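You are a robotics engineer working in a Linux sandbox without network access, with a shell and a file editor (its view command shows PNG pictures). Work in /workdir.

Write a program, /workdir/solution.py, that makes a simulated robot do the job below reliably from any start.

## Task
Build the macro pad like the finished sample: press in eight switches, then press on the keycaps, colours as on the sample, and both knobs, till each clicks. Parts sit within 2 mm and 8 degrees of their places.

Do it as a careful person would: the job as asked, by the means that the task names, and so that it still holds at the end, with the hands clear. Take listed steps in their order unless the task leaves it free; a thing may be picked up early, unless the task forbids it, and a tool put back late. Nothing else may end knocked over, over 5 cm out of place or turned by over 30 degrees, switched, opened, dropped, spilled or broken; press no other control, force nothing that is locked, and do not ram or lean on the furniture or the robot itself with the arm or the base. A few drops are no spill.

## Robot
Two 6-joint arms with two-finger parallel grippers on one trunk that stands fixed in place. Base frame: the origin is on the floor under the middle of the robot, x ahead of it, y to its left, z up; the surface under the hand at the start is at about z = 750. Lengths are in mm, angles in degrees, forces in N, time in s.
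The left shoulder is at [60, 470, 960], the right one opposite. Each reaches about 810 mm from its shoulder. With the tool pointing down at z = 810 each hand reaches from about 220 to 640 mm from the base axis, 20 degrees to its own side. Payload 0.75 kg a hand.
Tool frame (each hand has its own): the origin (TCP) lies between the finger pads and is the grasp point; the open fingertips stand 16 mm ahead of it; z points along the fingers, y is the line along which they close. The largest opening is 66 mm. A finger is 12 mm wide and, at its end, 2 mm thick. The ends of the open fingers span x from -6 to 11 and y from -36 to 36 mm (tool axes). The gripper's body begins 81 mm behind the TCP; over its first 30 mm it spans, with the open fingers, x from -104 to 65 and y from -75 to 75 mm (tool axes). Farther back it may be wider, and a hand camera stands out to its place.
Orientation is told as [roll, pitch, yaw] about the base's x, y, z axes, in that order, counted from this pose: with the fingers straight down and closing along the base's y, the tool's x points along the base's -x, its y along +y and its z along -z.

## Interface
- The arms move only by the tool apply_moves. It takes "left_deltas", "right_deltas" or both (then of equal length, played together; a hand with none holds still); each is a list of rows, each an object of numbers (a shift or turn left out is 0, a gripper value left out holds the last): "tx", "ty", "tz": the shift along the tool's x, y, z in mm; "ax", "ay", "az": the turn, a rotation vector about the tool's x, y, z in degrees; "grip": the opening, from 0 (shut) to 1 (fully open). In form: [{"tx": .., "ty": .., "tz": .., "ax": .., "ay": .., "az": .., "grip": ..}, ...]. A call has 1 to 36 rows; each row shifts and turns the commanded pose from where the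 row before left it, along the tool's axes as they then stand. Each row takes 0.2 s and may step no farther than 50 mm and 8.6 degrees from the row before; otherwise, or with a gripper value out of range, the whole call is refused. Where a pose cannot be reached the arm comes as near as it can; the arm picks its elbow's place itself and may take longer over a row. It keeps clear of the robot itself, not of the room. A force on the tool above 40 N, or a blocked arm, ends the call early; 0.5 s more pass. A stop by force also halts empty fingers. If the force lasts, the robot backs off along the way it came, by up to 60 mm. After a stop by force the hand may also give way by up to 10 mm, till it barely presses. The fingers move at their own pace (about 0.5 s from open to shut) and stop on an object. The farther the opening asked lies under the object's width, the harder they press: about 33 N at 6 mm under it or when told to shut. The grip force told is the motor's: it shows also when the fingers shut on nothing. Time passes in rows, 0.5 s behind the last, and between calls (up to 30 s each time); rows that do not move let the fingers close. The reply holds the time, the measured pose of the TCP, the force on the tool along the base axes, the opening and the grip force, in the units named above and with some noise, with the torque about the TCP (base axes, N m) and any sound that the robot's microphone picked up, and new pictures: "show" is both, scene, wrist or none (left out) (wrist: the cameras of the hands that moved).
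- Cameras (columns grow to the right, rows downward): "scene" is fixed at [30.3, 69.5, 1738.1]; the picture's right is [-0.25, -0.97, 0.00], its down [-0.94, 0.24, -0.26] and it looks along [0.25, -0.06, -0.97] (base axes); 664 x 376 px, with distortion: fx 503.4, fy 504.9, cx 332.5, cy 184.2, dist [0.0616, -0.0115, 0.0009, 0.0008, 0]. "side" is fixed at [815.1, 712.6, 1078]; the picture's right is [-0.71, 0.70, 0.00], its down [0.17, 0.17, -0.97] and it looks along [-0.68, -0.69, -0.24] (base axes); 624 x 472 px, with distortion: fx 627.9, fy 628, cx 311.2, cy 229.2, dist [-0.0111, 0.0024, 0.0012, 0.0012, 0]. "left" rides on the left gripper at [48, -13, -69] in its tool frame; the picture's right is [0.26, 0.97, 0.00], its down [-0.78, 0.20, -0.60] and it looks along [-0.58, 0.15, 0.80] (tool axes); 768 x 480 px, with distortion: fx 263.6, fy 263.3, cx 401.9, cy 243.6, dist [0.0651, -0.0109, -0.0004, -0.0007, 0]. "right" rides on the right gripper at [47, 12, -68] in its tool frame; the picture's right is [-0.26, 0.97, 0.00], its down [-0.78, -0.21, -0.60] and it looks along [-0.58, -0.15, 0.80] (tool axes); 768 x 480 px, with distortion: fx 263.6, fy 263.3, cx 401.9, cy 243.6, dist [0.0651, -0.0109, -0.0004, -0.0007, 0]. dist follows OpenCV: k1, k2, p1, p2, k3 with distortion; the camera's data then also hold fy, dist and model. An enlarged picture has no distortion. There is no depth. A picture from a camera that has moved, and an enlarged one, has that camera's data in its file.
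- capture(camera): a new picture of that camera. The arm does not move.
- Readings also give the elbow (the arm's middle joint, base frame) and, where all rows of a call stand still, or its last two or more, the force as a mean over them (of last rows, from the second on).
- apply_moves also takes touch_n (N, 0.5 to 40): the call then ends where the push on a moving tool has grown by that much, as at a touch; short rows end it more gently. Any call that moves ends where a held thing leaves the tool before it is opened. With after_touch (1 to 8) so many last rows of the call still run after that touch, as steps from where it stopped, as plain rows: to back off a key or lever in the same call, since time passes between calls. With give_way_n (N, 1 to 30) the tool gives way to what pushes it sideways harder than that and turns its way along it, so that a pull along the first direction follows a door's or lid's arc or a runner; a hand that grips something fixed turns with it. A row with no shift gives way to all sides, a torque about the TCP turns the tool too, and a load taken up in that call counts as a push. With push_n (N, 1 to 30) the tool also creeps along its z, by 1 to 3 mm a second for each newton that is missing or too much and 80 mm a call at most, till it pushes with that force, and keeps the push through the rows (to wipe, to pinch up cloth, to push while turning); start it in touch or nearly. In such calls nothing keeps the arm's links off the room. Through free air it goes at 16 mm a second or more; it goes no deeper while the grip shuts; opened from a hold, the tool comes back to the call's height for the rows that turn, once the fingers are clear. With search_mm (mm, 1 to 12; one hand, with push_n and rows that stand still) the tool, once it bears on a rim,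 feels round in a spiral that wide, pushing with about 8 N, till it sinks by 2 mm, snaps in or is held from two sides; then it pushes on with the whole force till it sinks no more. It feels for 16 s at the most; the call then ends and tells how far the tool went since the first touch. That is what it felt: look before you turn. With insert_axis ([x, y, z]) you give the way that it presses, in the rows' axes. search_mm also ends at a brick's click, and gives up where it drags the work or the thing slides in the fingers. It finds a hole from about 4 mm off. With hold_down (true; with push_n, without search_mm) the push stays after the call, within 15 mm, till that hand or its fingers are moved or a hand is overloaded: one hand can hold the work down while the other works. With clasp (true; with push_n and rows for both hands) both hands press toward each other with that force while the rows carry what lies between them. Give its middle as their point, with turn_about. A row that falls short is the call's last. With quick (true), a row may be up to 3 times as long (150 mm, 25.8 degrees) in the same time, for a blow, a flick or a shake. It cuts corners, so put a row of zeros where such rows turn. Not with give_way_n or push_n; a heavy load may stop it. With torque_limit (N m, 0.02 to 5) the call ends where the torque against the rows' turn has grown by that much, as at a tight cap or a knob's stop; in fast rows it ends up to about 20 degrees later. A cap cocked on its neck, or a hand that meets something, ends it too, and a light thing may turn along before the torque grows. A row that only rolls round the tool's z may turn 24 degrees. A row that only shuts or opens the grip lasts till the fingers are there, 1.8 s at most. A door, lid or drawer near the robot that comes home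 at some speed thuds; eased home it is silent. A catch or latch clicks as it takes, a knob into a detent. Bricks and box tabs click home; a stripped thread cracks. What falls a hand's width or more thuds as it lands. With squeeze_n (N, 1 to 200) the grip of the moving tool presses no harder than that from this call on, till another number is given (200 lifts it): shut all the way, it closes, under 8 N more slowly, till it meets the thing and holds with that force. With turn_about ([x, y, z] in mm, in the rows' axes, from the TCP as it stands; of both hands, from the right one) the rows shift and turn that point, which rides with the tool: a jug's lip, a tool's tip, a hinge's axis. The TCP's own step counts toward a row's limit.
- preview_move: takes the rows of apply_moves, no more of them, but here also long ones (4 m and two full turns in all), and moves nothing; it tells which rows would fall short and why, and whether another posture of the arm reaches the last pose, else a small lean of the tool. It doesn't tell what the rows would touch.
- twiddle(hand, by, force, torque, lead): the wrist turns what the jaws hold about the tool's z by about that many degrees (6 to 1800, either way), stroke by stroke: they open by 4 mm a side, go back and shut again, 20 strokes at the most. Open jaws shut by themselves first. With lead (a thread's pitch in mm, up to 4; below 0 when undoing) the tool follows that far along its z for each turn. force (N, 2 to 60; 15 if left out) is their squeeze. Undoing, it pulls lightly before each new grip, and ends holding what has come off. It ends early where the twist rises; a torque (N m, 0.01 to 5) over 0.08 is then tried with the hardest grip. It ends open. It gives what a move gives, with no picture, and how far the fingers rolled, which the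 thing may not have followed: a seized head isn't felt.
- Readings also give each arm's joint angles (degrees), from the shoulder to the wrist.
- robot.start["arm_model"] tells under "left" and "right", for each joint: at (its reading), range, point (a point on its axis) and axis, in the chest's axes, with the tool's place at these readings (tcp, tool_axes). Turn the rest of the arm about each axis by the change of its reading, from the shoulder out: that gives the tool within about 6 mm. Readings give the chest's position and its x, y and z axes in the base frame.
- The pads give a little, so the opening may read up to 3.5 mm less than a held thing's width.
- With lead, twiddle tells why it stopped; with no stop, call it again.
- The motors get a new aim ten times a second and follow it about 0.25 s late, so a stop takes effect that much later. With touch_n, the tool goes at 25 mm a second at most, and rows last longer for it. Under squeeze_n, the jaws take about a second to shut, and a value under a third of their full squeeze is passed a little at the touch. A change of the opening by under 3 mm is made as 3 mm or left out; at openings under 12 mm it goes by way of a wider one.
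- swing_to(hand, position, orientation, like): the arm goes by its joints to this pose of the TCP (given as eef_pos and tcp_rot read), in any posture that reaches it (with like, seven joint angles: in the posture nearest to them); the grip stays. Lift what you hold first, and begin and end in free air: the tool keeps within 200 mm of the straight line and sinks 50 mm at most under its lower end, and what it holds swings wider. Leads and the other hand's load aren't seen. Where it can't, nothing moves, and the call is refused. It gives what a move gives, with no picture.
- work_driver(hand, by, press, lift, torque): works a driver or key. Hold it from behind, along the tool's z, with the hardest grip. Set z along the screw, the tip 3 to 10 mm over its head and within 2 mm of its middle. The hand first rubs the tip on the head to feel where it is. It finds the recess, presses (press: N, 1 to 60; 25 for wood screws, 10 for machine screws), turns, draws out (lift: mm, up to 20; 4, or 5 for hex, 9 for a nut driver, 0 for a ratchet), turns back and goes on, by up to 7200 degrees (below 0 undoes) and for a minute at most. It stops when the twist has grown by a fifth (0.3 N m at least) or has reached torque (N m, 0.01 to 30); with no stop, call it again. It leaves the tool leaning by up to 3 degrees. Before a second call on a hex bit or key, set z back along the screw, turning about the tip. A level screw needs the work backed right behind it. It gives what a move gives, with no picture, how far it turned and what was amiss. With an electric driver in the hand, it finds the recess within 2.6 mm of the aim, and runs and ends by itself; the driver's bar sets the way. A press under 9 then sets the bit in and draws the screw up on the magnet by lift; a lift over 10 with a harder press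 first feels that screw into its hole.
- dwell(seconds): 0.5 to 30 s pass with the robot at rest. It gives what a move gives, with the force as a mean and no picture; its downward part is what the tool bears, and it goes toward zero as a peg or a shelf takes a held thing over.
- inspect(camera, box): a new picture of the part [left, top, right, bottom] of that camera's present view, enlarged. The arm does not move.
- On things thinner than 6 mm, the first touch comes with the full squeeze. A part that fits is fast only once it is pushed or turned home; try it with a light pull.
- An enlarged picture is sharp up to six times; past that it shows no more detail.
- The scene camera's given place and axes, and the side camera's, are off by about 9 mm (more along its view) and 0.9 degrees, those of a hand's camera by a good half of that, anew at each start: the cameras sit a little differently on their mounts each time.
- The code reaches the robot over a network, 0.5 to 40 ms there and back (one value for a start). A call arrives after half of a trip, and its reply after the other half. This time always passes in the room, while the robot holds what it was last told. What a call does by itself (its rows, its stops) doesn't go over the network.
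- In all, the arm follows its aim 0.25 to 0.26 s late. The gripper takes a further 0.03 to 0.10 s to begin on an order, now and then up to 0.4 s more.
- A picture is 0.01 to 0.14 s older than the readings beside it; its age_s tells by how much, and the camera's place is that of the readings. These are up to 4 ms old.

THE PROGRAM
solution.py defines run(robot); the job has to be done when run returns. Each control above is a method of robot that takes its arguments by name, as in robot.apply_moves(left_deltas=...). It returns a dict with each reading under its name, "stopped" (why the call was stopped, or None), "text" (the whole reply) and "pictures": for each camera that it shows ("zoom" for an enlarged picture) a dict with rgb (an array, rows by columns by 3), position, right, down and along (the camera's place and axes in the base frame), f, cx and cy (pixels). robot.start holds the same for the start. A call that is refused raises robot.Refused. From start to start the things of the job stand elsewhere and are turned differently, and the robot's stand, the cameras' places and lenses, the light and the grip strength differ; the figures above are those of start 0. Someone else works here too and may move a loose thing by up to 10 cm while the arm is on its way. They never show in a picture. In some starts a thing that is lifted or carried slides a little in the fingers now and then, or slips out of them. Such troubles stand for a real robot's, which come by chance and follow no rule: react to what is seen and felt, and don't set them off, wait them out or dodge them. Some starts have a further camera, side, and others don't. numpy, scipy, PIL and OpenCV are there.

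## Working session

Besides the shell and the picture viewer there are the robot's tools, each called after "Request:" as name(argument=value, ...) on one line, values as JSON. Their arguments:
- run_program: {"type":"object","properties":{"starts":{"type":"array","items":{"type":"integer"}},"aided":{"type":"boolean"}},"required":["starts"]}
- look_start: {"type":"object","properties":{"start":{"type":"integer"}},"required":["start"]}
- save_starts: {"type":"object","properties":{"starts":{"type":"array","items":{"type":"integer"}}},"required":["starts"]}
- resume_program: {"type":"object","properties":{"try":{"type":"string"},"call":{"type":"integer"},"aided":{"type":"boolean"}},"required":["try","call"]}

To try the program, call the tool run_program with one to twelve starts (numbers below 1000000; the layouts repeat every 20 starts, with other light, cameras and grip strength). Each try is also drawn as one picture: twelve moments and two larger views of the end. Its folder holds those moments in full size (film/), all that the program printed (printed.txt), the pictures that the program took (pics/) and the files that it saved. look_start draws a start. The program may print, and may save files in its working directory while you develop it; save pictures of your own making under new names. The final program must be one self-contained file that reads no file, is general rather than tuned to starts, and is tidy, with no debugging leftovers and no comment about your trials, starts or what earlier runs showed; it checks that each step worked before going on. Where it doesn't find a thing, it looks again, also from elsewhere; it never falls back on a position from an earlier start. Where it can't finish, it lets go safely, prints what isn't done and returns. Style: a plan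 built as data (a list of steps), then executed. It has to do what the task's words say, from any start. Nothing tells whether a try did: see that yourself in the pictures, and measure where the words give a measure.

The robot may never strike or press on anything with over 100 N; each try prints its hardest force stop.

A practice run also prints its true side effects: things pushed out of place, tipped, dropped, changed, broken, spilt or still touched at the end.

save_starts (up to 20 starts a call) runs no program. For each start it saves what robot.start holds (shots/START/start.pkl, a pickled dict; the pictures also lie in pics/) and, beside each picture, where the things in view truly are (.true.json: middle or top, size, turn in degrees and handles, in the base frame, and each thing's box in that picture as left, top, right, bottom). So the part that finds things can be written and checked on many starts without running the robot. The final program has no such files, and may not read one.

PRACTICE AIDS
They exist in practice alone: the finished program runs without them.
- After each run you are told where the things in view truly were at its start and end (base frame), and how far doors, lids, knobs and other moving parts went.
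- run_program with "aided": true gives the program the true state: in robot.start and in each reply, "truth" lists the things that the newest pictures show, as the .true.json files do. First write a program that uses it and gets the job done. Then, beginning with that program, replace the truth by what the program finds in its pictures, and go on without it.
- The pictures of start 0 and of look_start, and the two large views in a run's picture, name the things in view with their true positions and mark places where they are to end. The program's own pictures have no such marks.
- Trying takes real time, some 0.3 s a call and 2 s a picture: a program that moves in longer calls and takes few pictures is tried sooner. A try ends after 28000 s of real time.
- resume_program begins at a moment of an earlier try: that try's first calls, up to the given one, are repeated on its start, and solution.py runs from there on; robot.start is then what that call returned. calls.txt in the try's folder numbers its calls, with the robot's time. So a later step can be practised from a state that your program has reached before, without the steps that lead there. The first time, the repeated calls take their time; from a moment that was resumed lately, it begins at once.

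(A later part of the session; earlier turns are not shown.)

```bash
cd /workdir; cat src/50_arm.py; cat dev/explib.py dev/exp3.py dev/dbg.py dev/build.py dev/core.py
```

```text
# ---------------------------------------------------------------- moving an arm

FULL_OPENING = 66.0
# How far each joint rests from its aim (degrees) after it has slid downward, and after it has slid upward.
USUAL_LAG = np.array([[0.18, 2.2, 0.65, 0.22, 0.35, 0.25], [-0.14, 0.25, -0.25, -0.25, -0.2, -0.15]])
STIFFNESS = np.array([4.7, 4.7, 4.7, 1.55, 1.55, 1.55])  # N m per degree
SHOULDER_DOWN = np.array([0, 1.0, 0, 0, 0, 0])
WHOLE_PICTURE = (0, 0, 768, 480)


class Unreachable(Exception):
    """The arm can't take a pose."""


def between(A, B, share):
    return moved(A, share * gap(A, B))


def tool_turn(yaw, lean=0.0):
    """The tool pointing down, turned by yaw and then leant about its closing line (its camera rises)."""
    return rot([0, 0, yaw]) @ TOOL_DOWN @ rot([0, lean, 0])


class Arm:
    """Moves one hand to true poses, allowing for the errors of the readings and for the joints' friction."""

    def __init__(self, robot, side):
        self.robot, self.side = robot, side
        self.chain = Chain(robot.start, side)
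        self.lag = USUAL_LAG.copy()
        self.sounds = []
        self.note(robot.start)
        self.lose_aim()

    def note(self, reply):
        self.reply = reply
        rough = np.array(reply[self.side + "_joint angles"])[JOINTS]
        exact = self.chain.backward(tool_as_read(reply, self.side), rough)
        self.q = rough if exact is None else exact
        self.opening = reply[self.side + "_opening"]
        self.force = np.array(reply[self.side + "_ft_force"])
        self.sounds += [line for line in reply["text"].splitlines() if line.startswith("heard")]
        return reply

    @property
    def tool(self):
        return self.chain.tool(self.q)

    def lose_aim(self):
        """After a stop the motors aim at about the measured pose."""
        self.aim, self.commanded, self.adrift = self.q.copy(), self.chain.forward(self.q)[0], True

    def resync(self):
        """In free air: set the motors' aim outright, as rows only tell steps."""
        self.aim = self.q - self.lag.mean(0)
        T = self.chain.forward(self.aim)[0]
        position = T[:3, 3].round(1).tolist()
        turn = Rotation.from_matrix(T[:3, :3] @ TOOL_DOWN).as_euler("xyz", degrees=True).round(1).tolist()
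        self.note(self.robot.swing_to(hand=self.side, position=position, orientation=turn,
                                      like=np.insert(self.aim, 2, 0).tolist()))
        self.commanded, self.adrift = pose_from(position, turn), False

    def send(self, aims, grip=None, **options):
        """Play a list of joint aims, one row each, or more where a step is too long."""
        rows = []
        for aim in aims:
            goal = self.chain.forward(aim)[0]
            whole = gap(self.commanded, goal)
            for left in range(int(max(norm(whole[:3]) / 48, norm(whole[3:]) / 8.4)) + 1, 0, -1):
                shift, turn = gap(self.commanded, goal).reshape(2, 3) / left @ self.commanded[:3, :3]
                shift, turn = shift.round(1), turn.round(2)
                rows.append(dict(zip(("tx", "ty", "tz", "ax", "ay", "az"), np.r_[shift, turn].tolist())))
                self.commanded = self.commanded @ pose(shift, rot(turn))
        if grip is not None:
            rows[0]["grip"] = float(np.clip(grip / FULL_OPENING, 0, 1))
        self.aim = np.array(aims[-1])
        for first in range(0, len(rows), 36):
            self.note(self.robot.apply_moves(**{self.side + "_deltas": rows[first:first + 36]}, **options))
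            if self.reply["stopped"]:
                self.lose_aim()
                break
        return self.reply

    def aim_for(self, q, sliding):
        """Aim beyond q by as much as friction holds back joints that slide up (1), down (-1) or not at all."""
        return q - self.lag.mean(0) - sliding * (self.lag[1] - self.lag[0]) / 2

    def follow(self, track, learn=0.3, **options):
        """Go through a list of joint angles, and learn from where the joints come to rest."""
        aims, q, sliding, before = [], self.q, np.zeros(6), self.q
        for goal in track:
            sliding = np.clip(sliding + (goal - q) / 0.06, -1, 1)
            aims.append(self.aim_for(goal, sliding))
            q = goal
        if not self.send(aims, **options)["stopped"]:
            stirred = np.ptp(np.vstack([track, before]), axis=0) > 0.3
            for joint in np.flatnonzero((abs(sliding) == 1) & stirred):
                way = int(sliding[joint] > 0)
                self.lag[way, joint] += learn * np.clip(self.q[joint] - q[joint], -1, 1)
        return self.reply

    def angles_for(self, T, near=None):
        q = self.chain.angles_for(T, self.q if near is None else near)
        if q is None:
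            raise Unreachable(f"the {self.side} hand can't get to {T[:3, 3].round()}")
        return q

    def trace(self, goals, pace, ending):
        """Joint angles along straight lines through the goals, pace mm apart; the last steps are those given."""
        track, T, q = [], self.tool, self.q
        for goal in goals:
            whole = gap(T, goal)
            length = max(norm(whole[:3]), norm(whole[3:]) * pace / 7.5, 1e-3)
            rests = [rest for rest in np.cumsum([0, *ending]) if rest < length] if goal is goals[-1] else [0]
            count = int((length - rests[-1]) / pace) + 1
            for rest in [*np.linspace(length, rests[-1], count + 1)[1:], *rests[-2::-1]]:
                q = self.angles_for(between(T, goal, 1 - rest / length), q)
                track.append(q)
            T = goal
        return track

    def go(self, *goals, pace=40.0, fine=False, **options):
        track = self.trace(goals, pace, (3, 3, 3, 6) if fine else (5,))
        return self.follow(track, 0.6 if fine else 0.25, **options)

    def swing_at(self, point):
        """Where a point of the tool is, and how it moves per degree of each joint."""
        p = apply(self.tool, point)
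        return p, self.chain.sensitivity(self.q, p)[:3, :6]

    def line_up(self, point, spot, height, slacks):
        """Hover so that lowering the shoulder alone takes the tool's point through the spot; returns the miss."""
        for slack in slacks:
            p, J = self.swing_at(point)
            drop = J[:, 1] / -J[2, 1]
            miss = (p + (p[2] - spot[2]) * drop - spot)[:2]
            if norm(miss) < slack and abs(p[2] - spot[2] - height) < 0.6 * height + 0.3:
                break
            start = spot - height * drop
            change = np.r_[np.linalg.solve(J[:, :3], start - p), 0, 0, 0]
            rise = np.linalg.solve(self.chain.jacobian(self.q), np.r_[UP, 0, 0, 0]) * [0, 1, 1, 0, 1, 0]
            rise[[1, 2]] = np.linalg.solve(J[:, :3], UP - J[:, 4] * rise[4])[[1, 2]]
            aside = np.zeros(6)
            if abs(change[0]) * norm(J[:, 0]) > 0.6 * slack:
                aside[0] = -0.05
            else:
                change[0] = 0
            self.follow([self.q + change + h * (rise + aside) for h in (12, 12, 9, 6, 3, 0)], 0.6)
        return miss

    def lower(self, point, level, force=0.0, steps=2):
        """Lower the tool's point to a level by the shoulder, and lean on it straight down with a force."""
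        p, J = self.swing_at(point)
        q = self.q + SHOULDER_DOWN * max(0.0, (level - p[2]) / J[2, 1])
        aim = self.aim_for(q, SHOULDER_DOWN) - np.degrees(J[2]) * force / 1000 / STIFFNESS
        first = self.aim_for(self.q, SHOULDER_DOWN) if self.aim[1] < self.q[1] - self.lag[1, 1] else self.aim
        return self.send([first + (aim - first) * (i + 1) / steps for i in range(steps)])

    def set_grip(self, opening, **options):
        row = {"grip": float(np.clip(opening / FULL_OPENING, 0, 1))}
        if self.note(self.robot.apply_moves(**{self.side + "_deltas": [row]}, **options))["stopped"]:
            self.lose_aim()
        return self.reply

    def look(self, box=WHOLE_PICTURE):
        """An undistorted picture of a part of the hand camera's view."""
        picture = self.robot.inspect(camera=self.side, box=[int(v) for v in box])["pictures"]["zoom"]
        q = self.chain.backward(camera_as_read(picture) @ inv(self.chain.mount), self.q)
        self.q = self.q if q is None else q
        return View(picture, self.chain.camera(self.q))

    def box_around(self, points, least=128):
        """The part of the hand camera's view that holds the points, in the shape of a picture."""
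        lens = self.robot.start["pictures"][self.side]
        p = apply(inv(self.chain.camera(self.q)), points)
        flat = p[:, :2] / np.maximum(p[:, 2:], 10.0)
        r2 = np.minimum((flat ** 2).sum(1, keepdims=True), 3.0)
        pixels = flat * (1 + lens["dist"][0] * r2 + lens["dist"][1] * r2 ** 2) * lens["f"] + [lens["cx"], lens["cy"]]
        low, high = pixels.min(0), pixels.max(0)
        half = np.array([0.5, 0.3125]) * np.clip(max(high[0] - low[0], 1.6 * (high[1] - low[1])), least, 768)
        middle = np.clip((low + high) / 2, half, np.array(WHOLE_PICTURE[2:]) - half)
        return np.r_[middle - half, middle + half].round()


def vp(arm,target,d,yaw,lean=0,roll=0,ray=(-.25,0.05,1)):
    R=tool_turn(yaw,lean)@rot([roll,0,0]); c=arm.chain.true_mount[:3,3]
    return pose(np.array(target)-R@(c+d*unit(np.array(ray)*[1,-np.sign(c[1]),1])),R)
def pose_info(arm,at,extra_shift,extra_turn,use=True):
    J=arm.chain.sensitivity(arm.q,at); S=J@arm.chain.spread@J.T+np.diag(np.r_[np.ones(3)*extra_shift,np.ones(3)*extra_turn]**2)
    return np.linalg.inv(S)
def hand(arm): return [(make_fingers(arm.opening),arm.tool)]
def see_case(arm,mark,reach,blk=(),tag=''):
    v=arm.look(arm.box_around(apply(mark.pose,CASE.corners*[1.15,1.2,1])))
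    b=hand(arm)+list(blk)
    f=locate(v,CASE,mark.pose,pose_info(arm,mark.pose[:3,3],[4,4,1],[.5,.5,2]),b,reach=reach,tries=4)
    f=refine(v,CASE,f.pose,f.pose,information(10,5),b)
    print('case',tag,f.score,f.count,gap(mark.pose,f.pose),np.sqrt(np.diag(f.spread)))
    arm.chain.learn(arm.q,v,CASE,f,mark); print('   errors',arm.chain.errors,mark.pose[:3,3],yaw_of(mark.pose))
    snap(v,[(CASE,f.pose)],f'case {f.score:.2f}',b,keep=False)
def see_fingers(arm):
    F=make_fingers(arm.opening); v=arm.look([274,130,530,290]); T=arm.tool
    info=information(6,.4)
    f=locate(v,F,T,info,reach=9,tries=4); f=refine(v,F,f.pose,f.pose,info)
    print('fingers',f.score,f.count,gap(pose(),inv(T)@f.pose),np.sqrt(np.diag(f.spread)))
    arm.chain.learn(arm.q,v,F,f,None); print('   errors',arm.chain.errors)
    snap(v,[(F,f.pose)],f'fingers {f.score:.2f}')
def go(arm,*T,tag='',**k):
    r=arm.go(*T,**k); g=gap(T[-1],arm.tool)
    print(f'go {tag} t={r["t"]} z={arm.tool[2,3]:.1f} err',g,'lag',arm.q-arm.aim,'F',arm.force,'op',arm.opening,r['stopped'],extra(r)); return r
def see_part(arm,shape,guess,yaws,reach=6,blk=()):
    v=arm.look(arm.box_around(apply(guess,shape.centre+(shape.corners-shape.centre)*2.2)))
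    b=hand(arm)+list(blk); info=information([10,10,3],[2,2,15])
    f=max((locate(v,shape,guess@flat_pose([0,0,0],y),info,b,reach=reach,tries=2) for y in yaws),key=lambda f:f.score)
    f=refine(v,shape,f.pose,f.pose,information([10,10,5],[5,5,15]),b)
    print(shape.name,f.score,f.pose[:3,3],rotvec(f.pose),'moved',gap(guess,f.pose)); snap(v,[(shape,f.pose)],f'{shape.name} {f.score:.2f}',b); return f
def near_yaw(y,want): return want+(y-want+45)%90-45
def pick(arm,shape,xy,tip,width,yaw0=0,squeeze=200):
    g=flat_pose([*xy,750]); go(arm,shifted(arm.tool,UP*max(0,850-arm.tool[2,3])),vp(arm,[*xy,755],150,yaw0,ray=(-.45,.1,1)),tag='view',grip=width+14)
    f=see_part(arm,shape,g,range(0,90,15) if shape is not KNOB else [0],reach=12)
    for h in (14,0):
        yaw=near_yaw(yaw_of(f.pose),yaw0); R=tool_turn(yaw); p=f.pose[:3,3].copy(); p+=(p-arm.chain.camera(arm.q)[:3,3])*BIAS[shape.name]; 
        G=pose(p+UP*(tip+16)-R@[2.9,0,0],R)
        if h: go(arm,shifted(G,UP*(h+12)),shifted(G,UP*h),tag='hover',fine=True); f=see_part(arm,shape,f.pose,[0],reach=3)
        else: go(arm,G,fine=True,tag='down')
    f=see_part(arm,shape,f.pose,[0],reach=3); print('in tool',gap(pose([2.9,0,16+tip]),pose((inv(arm.tool)@f.pose)[:3,3])))
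    r=arm.set_grip(0,squeeze_n=squeeze); print('closed',arm.opening,r[arm.side+'_gripper_force'],extra(r))
    H=inv(arm.tool)@f.pose; H[1,3]=0
    go(arm,shifted(arm.tool,UP*60),tag='lift'); f=see_part(arm,shape,arm.tool@H,[0],reach=3); H=inv(arm.tool)@f.pose
    print('held',H[:3,3],rotvec(TOOL_DOWN@H[:3,:3]))
    return H
def setup(robot,case,yaw):
    L,Rr=Arm(robot,'left'),Arm(robot,'right'); L.resync(); Rr.resync()
    go(Rr,pose([330,-330,1000],tool_turn(0)))
    mark=Mark(flat_pose([*case,750+PLATE_HEIGHT],yaw)); c=mark.pose[:3,3].copy()
    for i,(d,y,l,r) in enumerate(((230,0,0,0),(190,-40,10,0),(170,-90,0,8),(200,20,-10,-10),(160,70,0,0),(170,10,15,5))):
        go(L,vp(L,c,d,y,l,r),grip=66 if i<5 else 20); see_case(L,mark,25 if i<2 else 10)
    see_fingers(L)
    return L,Rr,mark
def hover(L,shape,H,mark,seat,h,yaw0,blk=()):
    def goal(H,h):
        S=mark.pose@seat
        cands=[shifted(S@flat_pose([0,0,0],k*90),UP*h)@inv(H) for k in range(4)] if shape is not KNOB else [shifted(S@flat_pose([0,0,0],k*5),UP*h)@inv(H) for k in range(72)]
        return min(cands,key=lambda T:norm(rotvec(T[:3,:3]@tool_turn(yaw0).T)))
    go(L,goal(H,h+45),goal(H,h+15),tag='over')
    see_case(L,mark,5,[(shape,L.tool@H)]+list(blk))
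    f=see_part(L,shape,L.tool@H,[0],reach=2); H=inv(L.tool)@f.pose
    go(L,goal(H,h),pace=6,tag='hover')
    for i in range(4):
        if norm(gap(goal(H,h),L.tool)[:2])>.35: go(L,goal(H,h),tag='fix')
    return H,goal

BIAS={'switch':.010,'cap':0.005,'knob':0.005}
def insert(L,shape,H,mark,seat,rim,yaw0,off=(0,0,0),blk=(),forces=(3,6,9,12,16,20,25),rel=6):
    seat0=seat; seat=seat@flat_pose([off[0],off[1],0],off[2]); L.sounds.clear()
    def goal(H,h):
        S=mark.pose@seat
        cands=[shifted(S@flat_pose([0,0,0],k*90),UP*h)@inv(H) for k in range(4)] if shape is not KNOB else [shifted(S@flat_pose([0,0,0],k*5),UP*h)@inv(H) for k in range(72)]
        return min(cands,key=lambda T:norm(rotvec(T[:3,:3]@tool_turn(yaw0).T)))
    go(L,goal(H,rim+55),goal(H,rim+30),tag='over')
    see_case(L,mark,5,[(shape,L.tool@H)]+list(blk))
    f=see_part(L,shape,L.tool@H,[0],reach=2); H=inv(L.tool)@f.pose
    H[:3,3]+=(H[:3,3]-L.chain.true_mount[:3,3])*BIAS[shape.name]
    S=(mark.pose@seat)[:3,3]; pt=H[:3,3]; h0=L.opening; back=inv(mark.pose@seat0)
    p,J=L.swing_at(pt); drop=J[:,1]/-J[2,1]
    go(L,shifted(goal(H,rim),-2.5*drop),fine=True,tag='hover'); t=L.reply['t']
    m=L.line_up(pt,S+UP*(rim-.5),3,(.4,.4,.5,.6,.7,.8,1)); print('lined',m,'tries',round((L.reply['t']-t)/1.7,1),'h',apply(L.tool,pt)[2]-S[2]-rim,'rot err',gap(goal(H,0),L.tool)[3:],L.lag)
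    r=L.lower(pt,S[2]+rim-2.5,0,3); print('F 0',r['t'],'at',apply(back,apply(L.tool,pt)),L.force)
    for F in forces:
        r=L.lower(pt,apply(L.tool,pt)[2]-(1.5 if F<4 else 0),F)
        print('F',F,r['t'],'at',apply(back,apply(L.tool,pt)),L.force,L.opening,r['stopped'],extra(r))
        if r['stopped'] or L.sounds: break
    f=see_part(L,shape,L.tool@H,[0],reach=4); print('   in case',(back@f.pose)[:3,3],'slid',(inv(L.tool)@f.pose)[:3,3]-H[:3,3])
    L.send([L.aim_for(L.q,0)]); r=L.set_grip(h0+rel); print(L.opening,extra(r))
    go(L,shifted(L.tool,UP*10),shifted(L.tool,UP*30),pace=15); f=see_part(L,shape,mark.pose@seat0,[0],reach=6,blk=blk); print('   RESULT',off,(back@f.pose)[:3,3],rotvec(back@f.pose),L.sounds)
    if not L.sounds:
        see_case(L,mark,5,[(shape,f.pose)]+list(blk)); S=(mark.pose@seat0)[:3,3]; back=inv(mark.pose@seat0)
        R=L.tool[:3,:3]; pt=np.array([2.9,0,16]); top=S+UP*shape.height
        go(L,pose(top+UP*6-2.5*drop*[1,1,0]-R@pt,R),fine=True,grip=0,tag='tips',squeeze_n=10)
        m=L.line_up(pt,top+UP*1.5,4,(1,1,1.3,1.5))
        L.lower(pt,top[2]+1,0,3)
        for F in (3,6,9,12,16,20,25,30):
            r=L.lower(pt,0*top[2]+999,F); print('P',F,r['t'],'at',apply(back,apply(L.tool,pt))-[0,0,shape.height],L.force,r['stopped'],extra(r))
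            if r['stopped'] or L.sounds: break
        go(L,shifted(L.tool,UP*30),pace=15); L.set_grip(30)
        f=see_part(L,shape,mark.pose@seat0,[0],reach=6,blk=blk); print('   RESULT',off,(back@f.pose)[:3,3],rotvec(back@f.pose),L.sounds)
    if L.adrift: L.resync()
def run(robot):
    L,Rr,mark=setup(robot,(411,113),-81); blk=[]
    sw=[(441,229),(467,334),(310,362),(248,288),(495,144)]
    for i,xy in enumerate(sw):
        print('=====',xy)
        H=pick(L,SWITCH,xy,3.5,15.6,squeeze=20)
        if L.opening<5: L.resync(); continue
        seat=pose([*KEYS[i],-5]); insert(L,SWITCH,H,mark,seat,5,-81,(0,0,0),blk,forces=(3,6)); blk.append((SWITCH,mark.pose@seat))
    for i,(xy,off) in enumerate((((290,243),(0,0,0)),((355,223),(0,0,0)),((262,50),(0,1,0)))):
        print('=====',xy,off)
        H=pick(L,CAP,xy,2.5,18,squeeze=20)
        if L.opening<5: L.resync(); continue
        seat=pose([*KEYS[i],5.3]); insert(L,CAP,H,mark,seat,5,-81,off,blk[:i]+blk[i+1:]); blk[i]=(CAP,mark.pose@seat)
    H=pick(L,KNOB,(243,162),4,20,squeeze=25)
    seat=pose([*SHAFTS[0],2]); insert(L,KNOB,H,mark,seat,10,-81,(0,0,0),blk,forces=(3,3,3,3,3,3,6,9,12,16,20,25))
    go(L,shifted(L.tool,UP*50))


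# ---- dev layer
import sys,pickle,time
sys.stdout=open('log.txt','w',buffering=1)
np.set_printoptions(suppress=True,linewidth=220,precision=2)
_N=[0]
def snap(view,items,txt='',blockers=(),keep=True):
    im=view.rgb[...,::-1].copy()
    for k,(shape,T) in enumerate(items):
        rows=shape.samples(apply(inv(T),view.eye)); P=apply(T,rows[:,:3]); P=P[~view.covered(P,[b for b in blockers if b[1] is not T])]
        for u in view.project(P):
            if abs(u).max()<5000: cv2.circle(im,(int(u[0]*16),int(u[1]*16)),15,[(0,255,0),(255,0,255),(255,255,0)][k%3],-1,cv2.LINE_AA,4)
    _N[0]+=1; txt=f'{_N[0]} '+txt
    cv2.putText(im,txt,(3,18),0,.6,(0,0,0),3);cv2.putText(im,txt,(3,18),0,.6,(255,255,0))
    cv2.imwrite(f's{_N[0]:03d}.jpg',im)
    if keep: pickle.dump(dict(pic=dict(rgb=view.rgb,f=view.f,cx=view.centre[0],cy=view.centre[1]),camera=view.camera,items=[(s.name,T) for s,T in items],blockers=[(s.name,T) for s,T in blockers],txt=txt),open(f's{_N[0]:03d}.pkl','wb'))
    print('  snap',txt)
def extra(reply):
    return ' | '.join(l for l in reply['text'].split('\n') if not l.startswith(('left','right','chest','t:')))
import glob,sys
parts=sorted(glob.glob('/workdir/src/[0-8]*.py'))+sys.argv[1:]
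open('/workdir/solution.py','w').write(''.join(open(f).read() for f in parts))
compile(open('/workdir/solution.py').read(),'solution.py','exec')
import glob,sys,pickle,time
sys.path.insert(0,'/workdir/dev')
for f in sorted(glob.glob('/workdir/src/[0-8]*.py')): exec(compile(open(f).read(),f,'exec'),globals())
from plot import grid,panel
np.set_printoptions(suppress=True,linewidth=200,precision=2)
def cam_of(p):
    u,_,vt=np.linalg.svd(np.array([p['right'],p['down'],p['along']]).T); return pose(p['position'],u@vt)
def show(view,items,blockers=(),z=1,crop=None,txt=''):
    im=cv2.resize(view.rgb[...,::-1],None,fx=z,fy=z,interpolation=cv2.INTER_AREA if z<1 else cv2.INTER_CUBIC).copy()
    for k,(shape,T) in enumerate(items):
        rows=shape.samples(apply(inv(T),view.eye)); P=apply(T,rows[:,:3]); P=P[~view.covered(P,[b for b in blockers if b[1] is not T])]
        for u in (view.project(P)+.5)*z-.5:
            if abs(u).max()<5000: cv2.circle(im,(int(u[0]*16),int(u[1]*16)),13,[(0,255,0),(255,0,255),(255,255,0)][k%3],-1,cv2.LINE_AA,4)
    if crop:
        c=(view.project(apply(items[0][1],items[0][0].centre))*z).astype(int); c=np.clip(c,crop,np.maximum(crop,np.array(im.shape[1::-1])-crop)); im=im[c[1]-crop:c[1]+crop,c[0]-crop:c[0]+crop].copy()
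    cv2.putText(im,txt,(3,14),0,.45,(0,0,0),3);cv2.putText(im,txt,(3,14),0,.45,(255,255,0))
    return im
```

View /workdir/start0/pics/000_scene.png

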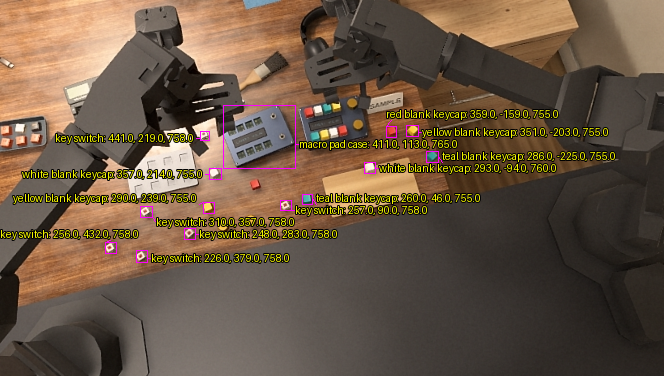

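```bash
cd /workdir; ls runs/013_start0 | head -20; ls runs/013_start0/film; tail -60 runs/013_start0/log.txt; sed -n 300,330p runs/013_start0/calls.txt | cut -c1-200; cat dev/sm.py dev/plot.py
```

```text
calls.txt
film
film.png
log.txt
pics
printed.txt
s001.jpg
s002.jpg
s003.jpg
s004.jpg
s005.jpg
s006.jpg
s007.jpg
s007.pkl
s008.jpg
s008.pkl
s009.jpg
s009.pkl
s010.jpg
s010.pkl
00_0s.png
01_24s.png
02_41s.png
03_64s.png
04_86s.png
05_114s.png
06_134s.png
07_171s.png
08_216s.png
09_268s.png
10_316s.png
11_381s.png
  snap 88 knob 0.34
go hover t=331.7 z=779.5 err [ 1.16 -0.84  2.92 -0.27 -0.17 -0.1 ] lag [ 0.05 -0.15 -0.09 -0.02  0.34 -0.03] F [ 0.7 -1.9  3.4] op 33.9 None 
knob 0.47054634232052167 [249.28 170.25 742.09] [-0.56 -2.33 -0.83] moved [ 1.14  0.53 -1.21  0.91 -1.42 -2.36]
  snap 89 knob 0.47
go down t=333.3 z=765.1 err [ 0.49 -0.03  3.51  0.11 -0.09  0.31] lag [ 0.15 -0.49 -0.13 -0.22  0.93  0.56] F [-3.8  4.  12.8] op 33.6 None 
knob 0.5534096926555124 [248.82 169.84 743.16] [ 0.1  -0.01 -1.16] moved [-0.45 -0.42  1.06  0.68  2.31 -0.33]
  snap 90 knob 0.55
in tool [ 1.26 -0.65  1.92  0.    0.    0.  ]
closed 18.5 4.3 stops so far: 1, the hardest at 40 N | stopped in row 1 (left hand): the force on the tool passed its limit at 40 N (the readings are from after the stop); the commanded pose is now the measured one
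go lift t=335.6 z=832.4 err [ 2.03 -1.62  7.05 -1.27 -1.12  0.78] lag [ 0.17  1.16  0.94 -0.14 -0.69  0.69] F [-0.5  1.1 -6.8] op 18.5 None stops so far: 1, the hardest at 40 N
knob 0.5257718016175263 [251.7  170.66 810.37] [-0.69 -2.31  2.03] moved [ 0.4   1.84  0.25  0.44 -1.14  2.43]
  snap 91 knob 0.53
held [ 4.5   1.87 22.08] [ 0.56 -1.34  2.09]
go over t=338.8 z=834.4 err [ 3.2  -1.13  2.47 -0.57 -0.62  0.07] lag [-0.02 -0.48 -0.19  0.09  0.16  0.27] F [ 1.7 -2.   2.8] op 18.5 None stops so far: 1, the hardest at 40 N
case  0.7687081141824639 208 [-0.74  1.14 -0.62 -0.34  0.19 -0.65] [0.08 0.07 0.25 0.31 0.31 0.12]
   errors [-0.04 -0.11  0.28 -3.31  1.46  0.55  0.41 -5.12 -4.41  0.1   0.43 -0.23  0.   -0.   -1.25  0.19 -0.24  0.  ] [413.26 123.15 768.  ] -79.51176080463836
  snap 92 case 0.77
knob 0.4729179691625344 [402.07  74.06 812.26] [  0.73   0.66 -78.61] moved [-0.1   0.39 -0.44  1.42  0.65  0.77]
  snap 93 knob 0.47
go hover t=340.5 z=806.5 err [ 0.92 -1.81  1.23 -0.57 -0.33 -0.16] lag [-0.22 -0.5  -0.03  0.11 -0.01  0.14] F [ 1.9 -0.9  2.8] op 18.5 None stops so far: 1, the hardest at 40 N
lined [0.47 0.26] tries 3.1 h 3.8136605183018446 rot err [-0.26 -0.66  0.95] [[ 0.18  2.32  0.6   0.21  0.1   0.23]
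 [-0.18 -0.55 -0.15  0.06 -0.15 -0.33]]
F 0 346.8 at [-1.24 -0.56  6.84] [-1.8  2.   2. ]
F 3 347.7 at [-1.99 -0.9   3.49] [ 1.5 -1.3  3.8] 18.5 None stops so far: 1, the hardest at 40 N
F 3 348.6 at [-2.7  -1.04  1.13] [-1.6  1.4  5.6] 18.5 None stops so far: 1, the hardest at 40 N
F 3 349.6 at [-3.4  -1.28 -0.36] [-0.2  0.6  5. ] 18.5 None stops so far: 1, the hardest at 40 N
F 3 350.5 at [-3.73 -1.23 -1.43] [-0.3  1.3  5.4] 18.5 None stops so far: 1, the hardest at 40 N
F 3 351.4 at [-4.84 -1.63 -4.67] [-1.6  0.9  4.2] 18.2 None stops so far: 1, the hardest at 40 N
F 3 352.4 at [-6.23 -2.2  -8.49] [-6.   7.5  4.7] 18.2 None stops so far: 1, the hardest at 40 N
F 6 353.3 at [-5.96 -2.07 -9.01] [ 1.4 -1.5 10.5] 18.2 None stops so far: 1, the hardest at 40 N
F 9 354.2 at [-6.11 -2.38 -9.12] [ 0.8 -0.3 13.2] 18.2 None stops so far: 1, the hardest at 40 N
F 12 355.1 at [-5.98 -2.25 -9.2 ] [ 4.2 -5.7 16.9] 18.2 None stops so far: 1, the hardest at 40 N
F 16 356.1 at [-5.98 -2.26 -9.3 ] [ 1.  -1.2 20.3] 18.2 None stops so far: 1, the hardest at 40 N
F 20 357.0 at [-5.99 -2.27 -9.41] [ 4.1 -6.5 24.8] 18.2 None stops so far: 1, the hardest at 40 N
F 25 357.9 at [-5.84 -2.27 -9.62] [ 5.2 -6.7 29.3] 18.2 None stops so far: 1, the hardest at 40 N
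knob 0.22169132481454937 [394.37  81.31 760.14] [  0.48   2.24 -67.85] moved [-0.18  1.45 -0.24  0.42  0.8   8.79]
  snap 94 knob 0.22
   in case [-7.3  -2.19 -9.86] slid [ 1.2  -0.89  0.39]
24.1 stops so far: 1, the hardest at 40 N
go  t=361.2 z=816.0 err [ 0.55 -0.73  0.73 -0.13 -0.24  0.49] lag [ 0.09  2.26  0.55  0.04 -0.29  0.57] F [-0.3 -0.7 -5.3] op 24.1 None stops so far: 1, the hardest at 40 N
knob 0.09407710007874615 [394.74  66.55 772.2 ] [ -2.34  -0.39 -77.32] moved [-3.11 -7.98  2.2  -1.89  1.11  2.18]
  snap 95 knob 0.09
   RESULT (0, 0, 0) [ 7.28 -4.51  2.2 ] [-1.43 -1.66  2.18] []
case  0.7846766381453096 207 [-0.59  1.05  0.74 -0.22  0.4  -0.57] [0.08 0.07 0.21 0.24 0.27 0.12]
   errors [-0.05 -0.18  0.32 -3.3   1.44  0.5   0.44 -5.14 -4.38  0.1   0.42 -0.23  0.   -0.   -1.31  0.22 -0.23  0.  ] [413.25 123.32 768.  ] -79.56393580500195
  snap 96 case 0.78
go tips t=362.8 z=806.7 err [-1.33  1.55 -1.2   0.13  0.09  0.11] lag [ 0.18 -0.74  1.2   0.13 -0.17  0.34] F [-8.6  9.   1.8] op 1.0 None stops so far: 1, the hardest at 40 N
P 3 370.1 at [-1.99 -1.8  -4.54] [-4.5  6.   1.2] None stops so far: 1, the hardest at 40 N
P 6 371.1 at [-1.96 -1.51 -5.52] [ 2.1 -3.1 13.7] None stops so far: 1, the hardest at 40 N
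P 9 372.0 at [-1.95 -1.53 -5.62] [-2.2  3.2 11.7] None stops so far: 1, the hardest at 40 N
P 12 372.9 at [-1.95 -1.53 -5.62] [-2.8  3.4 15.5] None stops so far: 1, the hardest at 40 N
P 16 373.8 at [-1.87 -1.55 -5.7 ] [-6.2  7.5 18.4] None stops so far: 1, the hardest at 40 N
P 20 374.8 at [-1.85 -1.46 -5.8 ] [ 0.5 -1.5 23.9] None stops so far: 1, the hardest at 40 N
P 25 375.7 at [-1.85 -1.48 -5.91] [-1.2  0.2 28.8] None stops so far: 1, the hardest at 40 N
P 30 376.6 at [-1.84 -1.48 -6.01] [-3.9  5.5 29.8] None stops so far: 1, the hardest at 40 N
go  t=377.9 z=828.9 err [ 0.6  -0.76  3.   -0.31 -0.29  0.4 ] lag [ 0.03  1.95  0.99  0.12 -0.29  0.5 ] F [-0.3  1.2 -5.4] op 0.0 None stops so far: 1, the hardest at 40 N
knob 0.08325606987989692 [401.09  77.26 771.21] [  0.27   1.79 -77.15] moved [3.3  2.54 1.21 1.25 1.12 2.41]
  snap 97 knob 0.08
   RESULT (0, 0, 0) [-1.91  3.7   1.21] [-0.87  1.43  2.41] []
go  t=380.8 z=873.8 err [ 0.    0.55 -5.99  0.52  0.24 -0.02] lag [ 0.09  2.9   0.91 -0.03 -0.29  0.27] F [ 0.1 -0.1 -4.6] op 30.1 None stops so far: 1, the hardest at 40 N
300 311.3 s apply_moves
301 312.6 s apply_moves
302 312.6 s inspect
303 312.7 s inspect
304 314.1 s apply_moves
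305 315.9 s apply_moves
306 317.0 s apply_moves
307 317.9 s apply_moves
308 318.8 s apply_moves
309 319.8 s apply_moves
310 320.7 s apply_moves
311 321.6 s apply_moves
312 322.6 s apply_moves
313 323.5 s apply_moves
314 324.4 s apply_moves
315 325.7 s apply_moves
316 326.7 s apply_moves
317 326.7 s inspect
318 329.9 s apply_moves
319 329.9 s inspect
320 331.7 s apply_moves
321 331.7 s inspect
322 333.3 s apply_moves
323 333.3 s inspect
324 334.4 s apply_moves
325 335.6 s apply_moves
326 335.6 s inspect
327 338.8 s apply_moves
328 338.8 s inspect
329 338.9 s inspect
330 340.5 s apply_moves
import sys,glob,cv2
sys.path.insert(0,'/workdir/dev')
from plot import grid
d,n,sc=sys.argv[1],int(sys.argv[2]),float(sys.argv[3])
d=glob.glob(f'/workdir/runs/{d}*')[0]
ids=[]
for a in sys.argv[4:]:
    ids+=list(range(int(a.split('-')[0]),int(a.split('-')[-1])+1))
ims=[cv2.imread(f'{d}/s{i:03d}.jpg') for i in ids]
cv2.imwrite('/workdir/dev/o.png',grid([cv2.resize(im,None,fx=sc,fy=sc,interpolation=cv2.INTER_AREA) for im in ims if im is not None],n))
import numpy as np, cv2
COL=[(200,0,0),(0,140,0),(0,0,220),(0,150,200),(180,0,180),(120,120,0),(0,0,0),(100,100,100)]
def panel(series,w=440,h=300,title='',dots=True,line=True):
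    im=np.full((h,w,3),255,np.uint8)
    X=np.concatenate([s[0] for s in series]);Y=np.concatenate([s[1] for s in series])
    x0,x1,y0,y1=X.min(),X.max(),Y.min(),Y.max()
    if x1==x0:x1+=1
    if y1==y0:y1+=1
    f=lambda x,y:(int(40+(x-x0)/(x1-x0)*(w-50)),int(h-20-(y-y0)/(y1-y0)*(h-40)))
    for a,b,ax in((x0,x1,0),(y0,y1,1)):
        st=10**np.floor(np.log10((b-a)/2)); 
        if (b-a)/st>10: st*=2
        for v in np.arange(np.ceil(a/st),np.floor(b/st)+1)*st:
            p,q=(f(v,y0),f(v,y1)) if ax==0 else (f(x0,v),f(x1,v))
            cv2.line(im,p,q,(150,150,150) if abs(v)<1e-9 else (230,230,230),1)
            cv2.putText(im,'%g'%round(v,4),(p[0]-10,h-5) if ax==0 else (0,p[1]+4),0,.35,(0,0,0))
    for i,(x,y) in enumerate(series):
        pts=np.array([f(a,b) for a,b in zip(x,y)])
        if line: cv2.polylines(im,[pts],False,COL[i%8],1,cv2.LINE_AA)
        if dots:
            for p in pts: cv2.circle(im,tuple(int(v) for v in p),2,COL[i%8],-1)
    cv2.putText(im,title,(45,14),0,.45,(0,0,0))
    return im
def grid(ims,n):
    ims=list(ims)
    h=max(i.shape[0] for i in ims); w=max(i.shape[1] for i in ims)
    ims=[cv2.copyMakeBorder(i,0,h-i.shape[0],0,w-i.shape[1],cv2.BORDER_CONSTANT) for i in ims]
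    while len(ims)%n: ims.append(np.zeros_like(ims[0]))
    return np.vstack([np.hstack(ims[i:i+n]) for i in range(0,len(ims),n)])
```

```bash
cd /workdir; grep -n "=====" runs/013_start0/log.txt; awk 'NR>=255 && NR<=420' runs/013_start0/log.txt | grep -E "^(=====|F |P |   RESULT|   in case|lined|closed|held)" | cut -c1-170; cat runs/013_start0/printed.txt | head; ls runs/013_start0/pics | head -5; ls runs/013_start0/pics | wc -l
```

```text
29:===== (441, 229)
76:===== (467, 334)
124:===== (310, 362)
172:===== (248, 288)
219:===== (495, 144)
267:===== (290, 243) (0, 0, 0)
324:===== (355, 223) (0, 0, 0)
381:===== (262, 50) (0, 1, 0)
P 3 186.2 at [1.48 1.62 2.26] [ 1.5 -2.5  3.4] None 
P 6 187.2 at [1.14 1.68 0.95] [ 4.5 -3.2  9.1] None 
P 9 188.1 at [0.83 2.33 0.49] [-0.5  1.4 10.2] None 
P 12 189.0 at [ 0.92  2.21 -0.21] [-1.9  0.5 15.1] None heard: snap
   RESULT (0, 0, 0) [-0.4   0.16  1.52] [ 0.14  0.34 -0.52] ['heard: snap']
===== (290, 243) (0, 0, 0)
closed 16.4 18.1 
held [ 3.21  0.09 18.75] [1.25 1.5  0.35]
lined [-0.61  0.3 ] tries 4.1 h 2.4508608445545406 rot err [ 0.67 -0.28  0.04] [[ 0.2   2.29  0.75  0.27  0.35  0.05]
F 0 213.8 at [-0.5  -0.72  2.71] [-2.8  2.3  2. ]
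F 3 214.8 at [-0.65 -0.51  1.91] [-2.4  1.3  5.9] 16.4 None 
F 6 215.7 at [ 0.18 -0.4   1.28] [ 2.5 -3.3  8.4] 16.4 None 
F 9 216.6 at [ 0.27 -0.55 -0.81] [ 3.2 -3.5  7.5] 16.4 None 
F 12 217.5 at [ 0.39 -0.47 -0.91] [ 2.8 -2.7 16.8] 16.4 None 
F 16 218.5 at [ 0.29 -0.45 -1.11] [-1.6  1.5 17.8] 16.4 None 
F 20 219.4 at [ 0.3  -0.46 -1.31] [ 3.8 -3.8 20.8] 16.4 None 
F 25 220.3 at [ 0.32 -0.6  -2.03] [ 4.2 -3.8 23.2] 16.4 None 
   in case [-0.73 -0.07 -0.25] slid [ 0.68 -0.28 -1.56]
   RESULT (0, 0, 0) [-0.82  0.06  1.63] [-0.75 -1.39  0.08] []
P 3 226.9 at [-1.05 -0.81 -0.69] [-4.3  2.7  2.6] None 
P 6 227.9 at [-0.8  -0.77 -0.91] [ 2.1 -1.1 11.6] None 
P 9 228.8 at [-1.03 -0.72 -0.89] [-1.1  0.6 12.9] None 
P 12 229.7 at [-0.92 -0.69 -0.98] [-0.4 -1.1 17.2] None 
P 16 230.6 at [-1.   -0.58 -1.18] [-2.1  1.7 20.1] None 
P 20 231.6 at [-0.99 -0.71 -1.3 ] [ 2.  -1.3 25.8] None 
P 25 232.5 at [-1.1  -0.64 -1.38] [ 4.5 -4.  32. ] None 
P 30 233.4 at [-1.1  -0.64 -1.48] [ 2.3 -2.5 33.9] None 
   RESULT (0, 0, 0) [-0.8   0.06  1.15] [-0.83  0.84  0.29] []
===== (355, 223) (0, 0, 0)
closed 16.4 18.4 
held [ 1.93 -0.11 17.01] [-1.77  1.52 -0.08]
lined [0.08 0.34] tries 1.0 h 1.3120167870158639 rot err [-0.04  0.01 -0.06] [[ 0.18  2.32  0.76  0.21  0.06  0.28]
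F 0 253.7 at [-1.04  0.13  2.49] [-4.6  3.9  3. ]
F 3 254.6 at [-0.92  0.21  2.29] [-0.4  0.1  7. ] 16.4 None 
F 6 255.5 at [-0.94  0.11  2.09] [-4.6  3.6  8. ] 16.4 None 
F 9 256.4 at [-0.74  0.08  1.99] [-0.3  0.3 11.6] 16.4 None 
F 12 257.4 at [-0.36 -0.02  1.88] [ 1.2 -2.  13.7] 16.4 None 
F 16 258.3 at [-0.26 -0.1   1.69] [ 1.4 -2.1 16.6] 16.4 None 
F 20 259.2 at [-0.05 -0.26  1.37] [ 2.2 -4.1 19.9] 16.4 None 
F 25 260.2 at [-1.24 -0.97 -3.  ] [ 3.4 -5.3 17.4] 16.8 None 
   in case [-0.23 -0.24 -1.1 ] slid [-1.34  0.29 -1.71]
   RESULT (0, 0, 0) [-2.06 -0.12  1.38] [-0.66  1.92 -0.07] []
P 3 268.9 at [-0.8  -0.29 -0.72] [-3.6  3.4  5.6] None 
P 6 269.8 at [-0.67 -0.12 -0.92] [ 2.6 -3.  14. ] None 
P 9 270.8 at [-0.79 -0.2  -0.92] [-0.9 -0.4 13.9] None 
P 12 271.7 at [-0.89 -0.18 -0.82] [ 1.  -2.3 15.8] None 
P 16 272.6 at [-0.89 -0.18 -0.92] [ 4.3 -3.  21.8] None 
P 20 273.6 at [-0.87 -0.14 -1.01] [ 2.5 -2.3 24.2] None 
P 25 274.5 at [-0.75 -0.06 -1.21] [ 4.5 -4.  30.9] None 
P 30 275.4 at [-0.97 -0.13 -1.31] [ 3.  -2.4 32.4] None 
   RESULT (0, 0, 0) [-2.16 -0.24  1.21] [-0.81  1.83 -0.34] []
===== (262, 50) (0, 1, 0)
closed 16.4 18.3 
held [ 3.05 -0.04 17.74] [ 0.34  1.17 -0.35]
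lined [-0.61  0.04] tries 6.1 h 3.6512140430461386 rot err [-0.02 -0.3   0.2 ] [[ 0.18  2.56  0.59  0.21  0.18  0.15]
F 0 303.1 at [0.29 0.41 4.2 ] [-0.4  0.   3.3]
F 3 304.0 at [-0.31  0.28  2.34] [ 0.4 -0.6  5. ] 16.4 None 
F 6 305.0 at [-0.2   0.04  1.92] [ 2.5 -2.   9.1] 16.4 None 
F 9 305.9 at [-0.86 -1.32 -0.63] [ 2.7 -2.8  5.5] 16.4 None 
F 12 306.8 at [-0.83 -1.18 -0.82] [ 0.8 -1.2 16.6] 16.4 None 
F 16 307.7 at [-0.83 -1.18 -0.92] [-0.7  0.3 18.2] 16.4 None 
F 20 308.7 at [-0.82 -1.19 -1.12] [ 1.5 -1.3 21.2] 16.4 None 
F 25 309.6 at [-0.92 -1.08 -2.15] [ 3.6 -4.3 23.5] 16.8 None 
   in case [-1.65 -0.79 -0.53] slid [ 0.25 -0.28 -1.5 ]
000_left.json
000_left.png
000_right.json
000_right.png
000_scene.json
202
```

```bash
cd /workdir; python3 dev/sm.py 013 3 0.55 86-97; cat shots/0/pics/*scene*.true.json 2>/dev/null | head -60 || ls shots/0
```

```text
{"time_s": 0.0, "things": [{"name": "macro pad case", "centre": [411.0, 113.0, 765.0], "size": [128.0, 92.0, 31.0], "yaw": -81.0, "tilt": 0, "foot_top_z": [750.0, 781.0], "box": [223, 105, 295, 168]}, {"name": "key switch", "centre": [257.0, 90.0, 758.0], "size": [16.0, 16.0, 15.0], "yaw": 14.0, "tilt": 0, "foot_top_z": [750.0, 765.0], "box": [280, 200, 291, 210]}, {"name": "red blank keycap", "centre": [359.0, -159.0, 755.0], "size": [18.0, 18.0, 11.0], "yaw": 97.0, "tilt": 0, "foot_top_z": [750.0, 761.0], "box": [386, 126, 396, 137]}, {"name": "key switch", "centre": [248.0, 283.0, 758.0], "size": [16.0, 16.0, 15.0], "yaw": -62.0, "tilt": 0, "foot_top_z": [750.0, 765.0], "box": [184, 228, 195, 239]}, {"name": "white blank keycap", "centre": [293.0, -94.0, 760.0], "size": [18.0, 18.0, 11.0], "yaw": -177.0, "tilt": 0, "foot_top_z": [755.0, 766.0], "box": [364, 162, 375, 173]}, {"name": "key switch", "centre": [467.0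, 324.0, 758.0], "size": [16.0, 16.0, 15.0], "yaw": 106.0, "tilt": 0, "foot_top_z": [750.0, 765.0]}, {"name": "teal blank keycap", "centre": [286.0, -225.0, 755.0], "size": [18.0, 18.0, 11.0], "yaw": 29.0, "tilt": 0, "foot_top_z": [750.0, 761.0], "box": [426, 151, 438, 162]}, {"name": "key switch", "centre": [494.0, 133.0, 758.0], "size": [16.0, 16.0, 15.0], "yaw": 38.0, "tilt": 0, "foot_top_z": [750.0, 765.0]}, {"name": "yellow blank keycap", "centre": [290.0, 239.0, 755.0], "size": [18.0, 18.0, 11.0], "yaw": 11.0, "tilt": 0, "foot_top_z": [750.0, 761.0], "box": [203, 202, 214, 213]}, {"name": "key switch", "centre": [441.0, 219.0, 758.0], "size": [16.0, 16.0, 15.0], "yaw": 11.0, "tilt": 0, "foot_top_z": [750.0, 765.0], "box": [200, 131, 209, 140]}, {"name": "teal blank keycap", "centre": [260.0, 46.0, 755.0], "size": [18.0, 18.0, 11.0], "yaw": 174.0, "tilt": 0, "foot_top_z": [750.0, 761.0], "box": [302, 194, 312, 204]}, {"name": "key switch", "centre": [310.0, 357.0, 758.0], "size": [16.0, 16.0, 15.0], "yaw": 115.0, "tilt": 0, "foot_top_z": [750.0, 765.0], "box": [140, 206, 152, 217]}, {"name": "yellow blank keycap", "centre": [351.0, -203.0, 755.0], "size": [18.0, 18.0, 11.0], "yaw": -147.0, "tilt": 0, "foot_top_z": [750.0, 761.0], "box": [406, 125, 418, 136]}, {"name": "key switch", "centre": [256.0, 432.0, 758.0], "size": [16.0, 16.0, 15.0], "yaw": 20.0, "tilt": 0, "foot_top_z": [750.0, 765.0], "box": [105, 242, 116, 253]}, {"name": "white blank keycap", "centre": [357.0, 214.0, 755.0], "size": [18.0, 18.0, 11.0], "yaw": -72.0, "tilt": 0, "foot_top_z": [750.0, 761.0], "box": [209, 168, 221, 179]}, {"name": "key switch", "centre": [226.0, 379.0, 758.0], "size": [16.0, 16.0, 15.0], "yaw": 21.0, "tilt": 0, "foot_top_z": [750.0, 765.0], "box": [136, 250, 147, 262]}]}
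```

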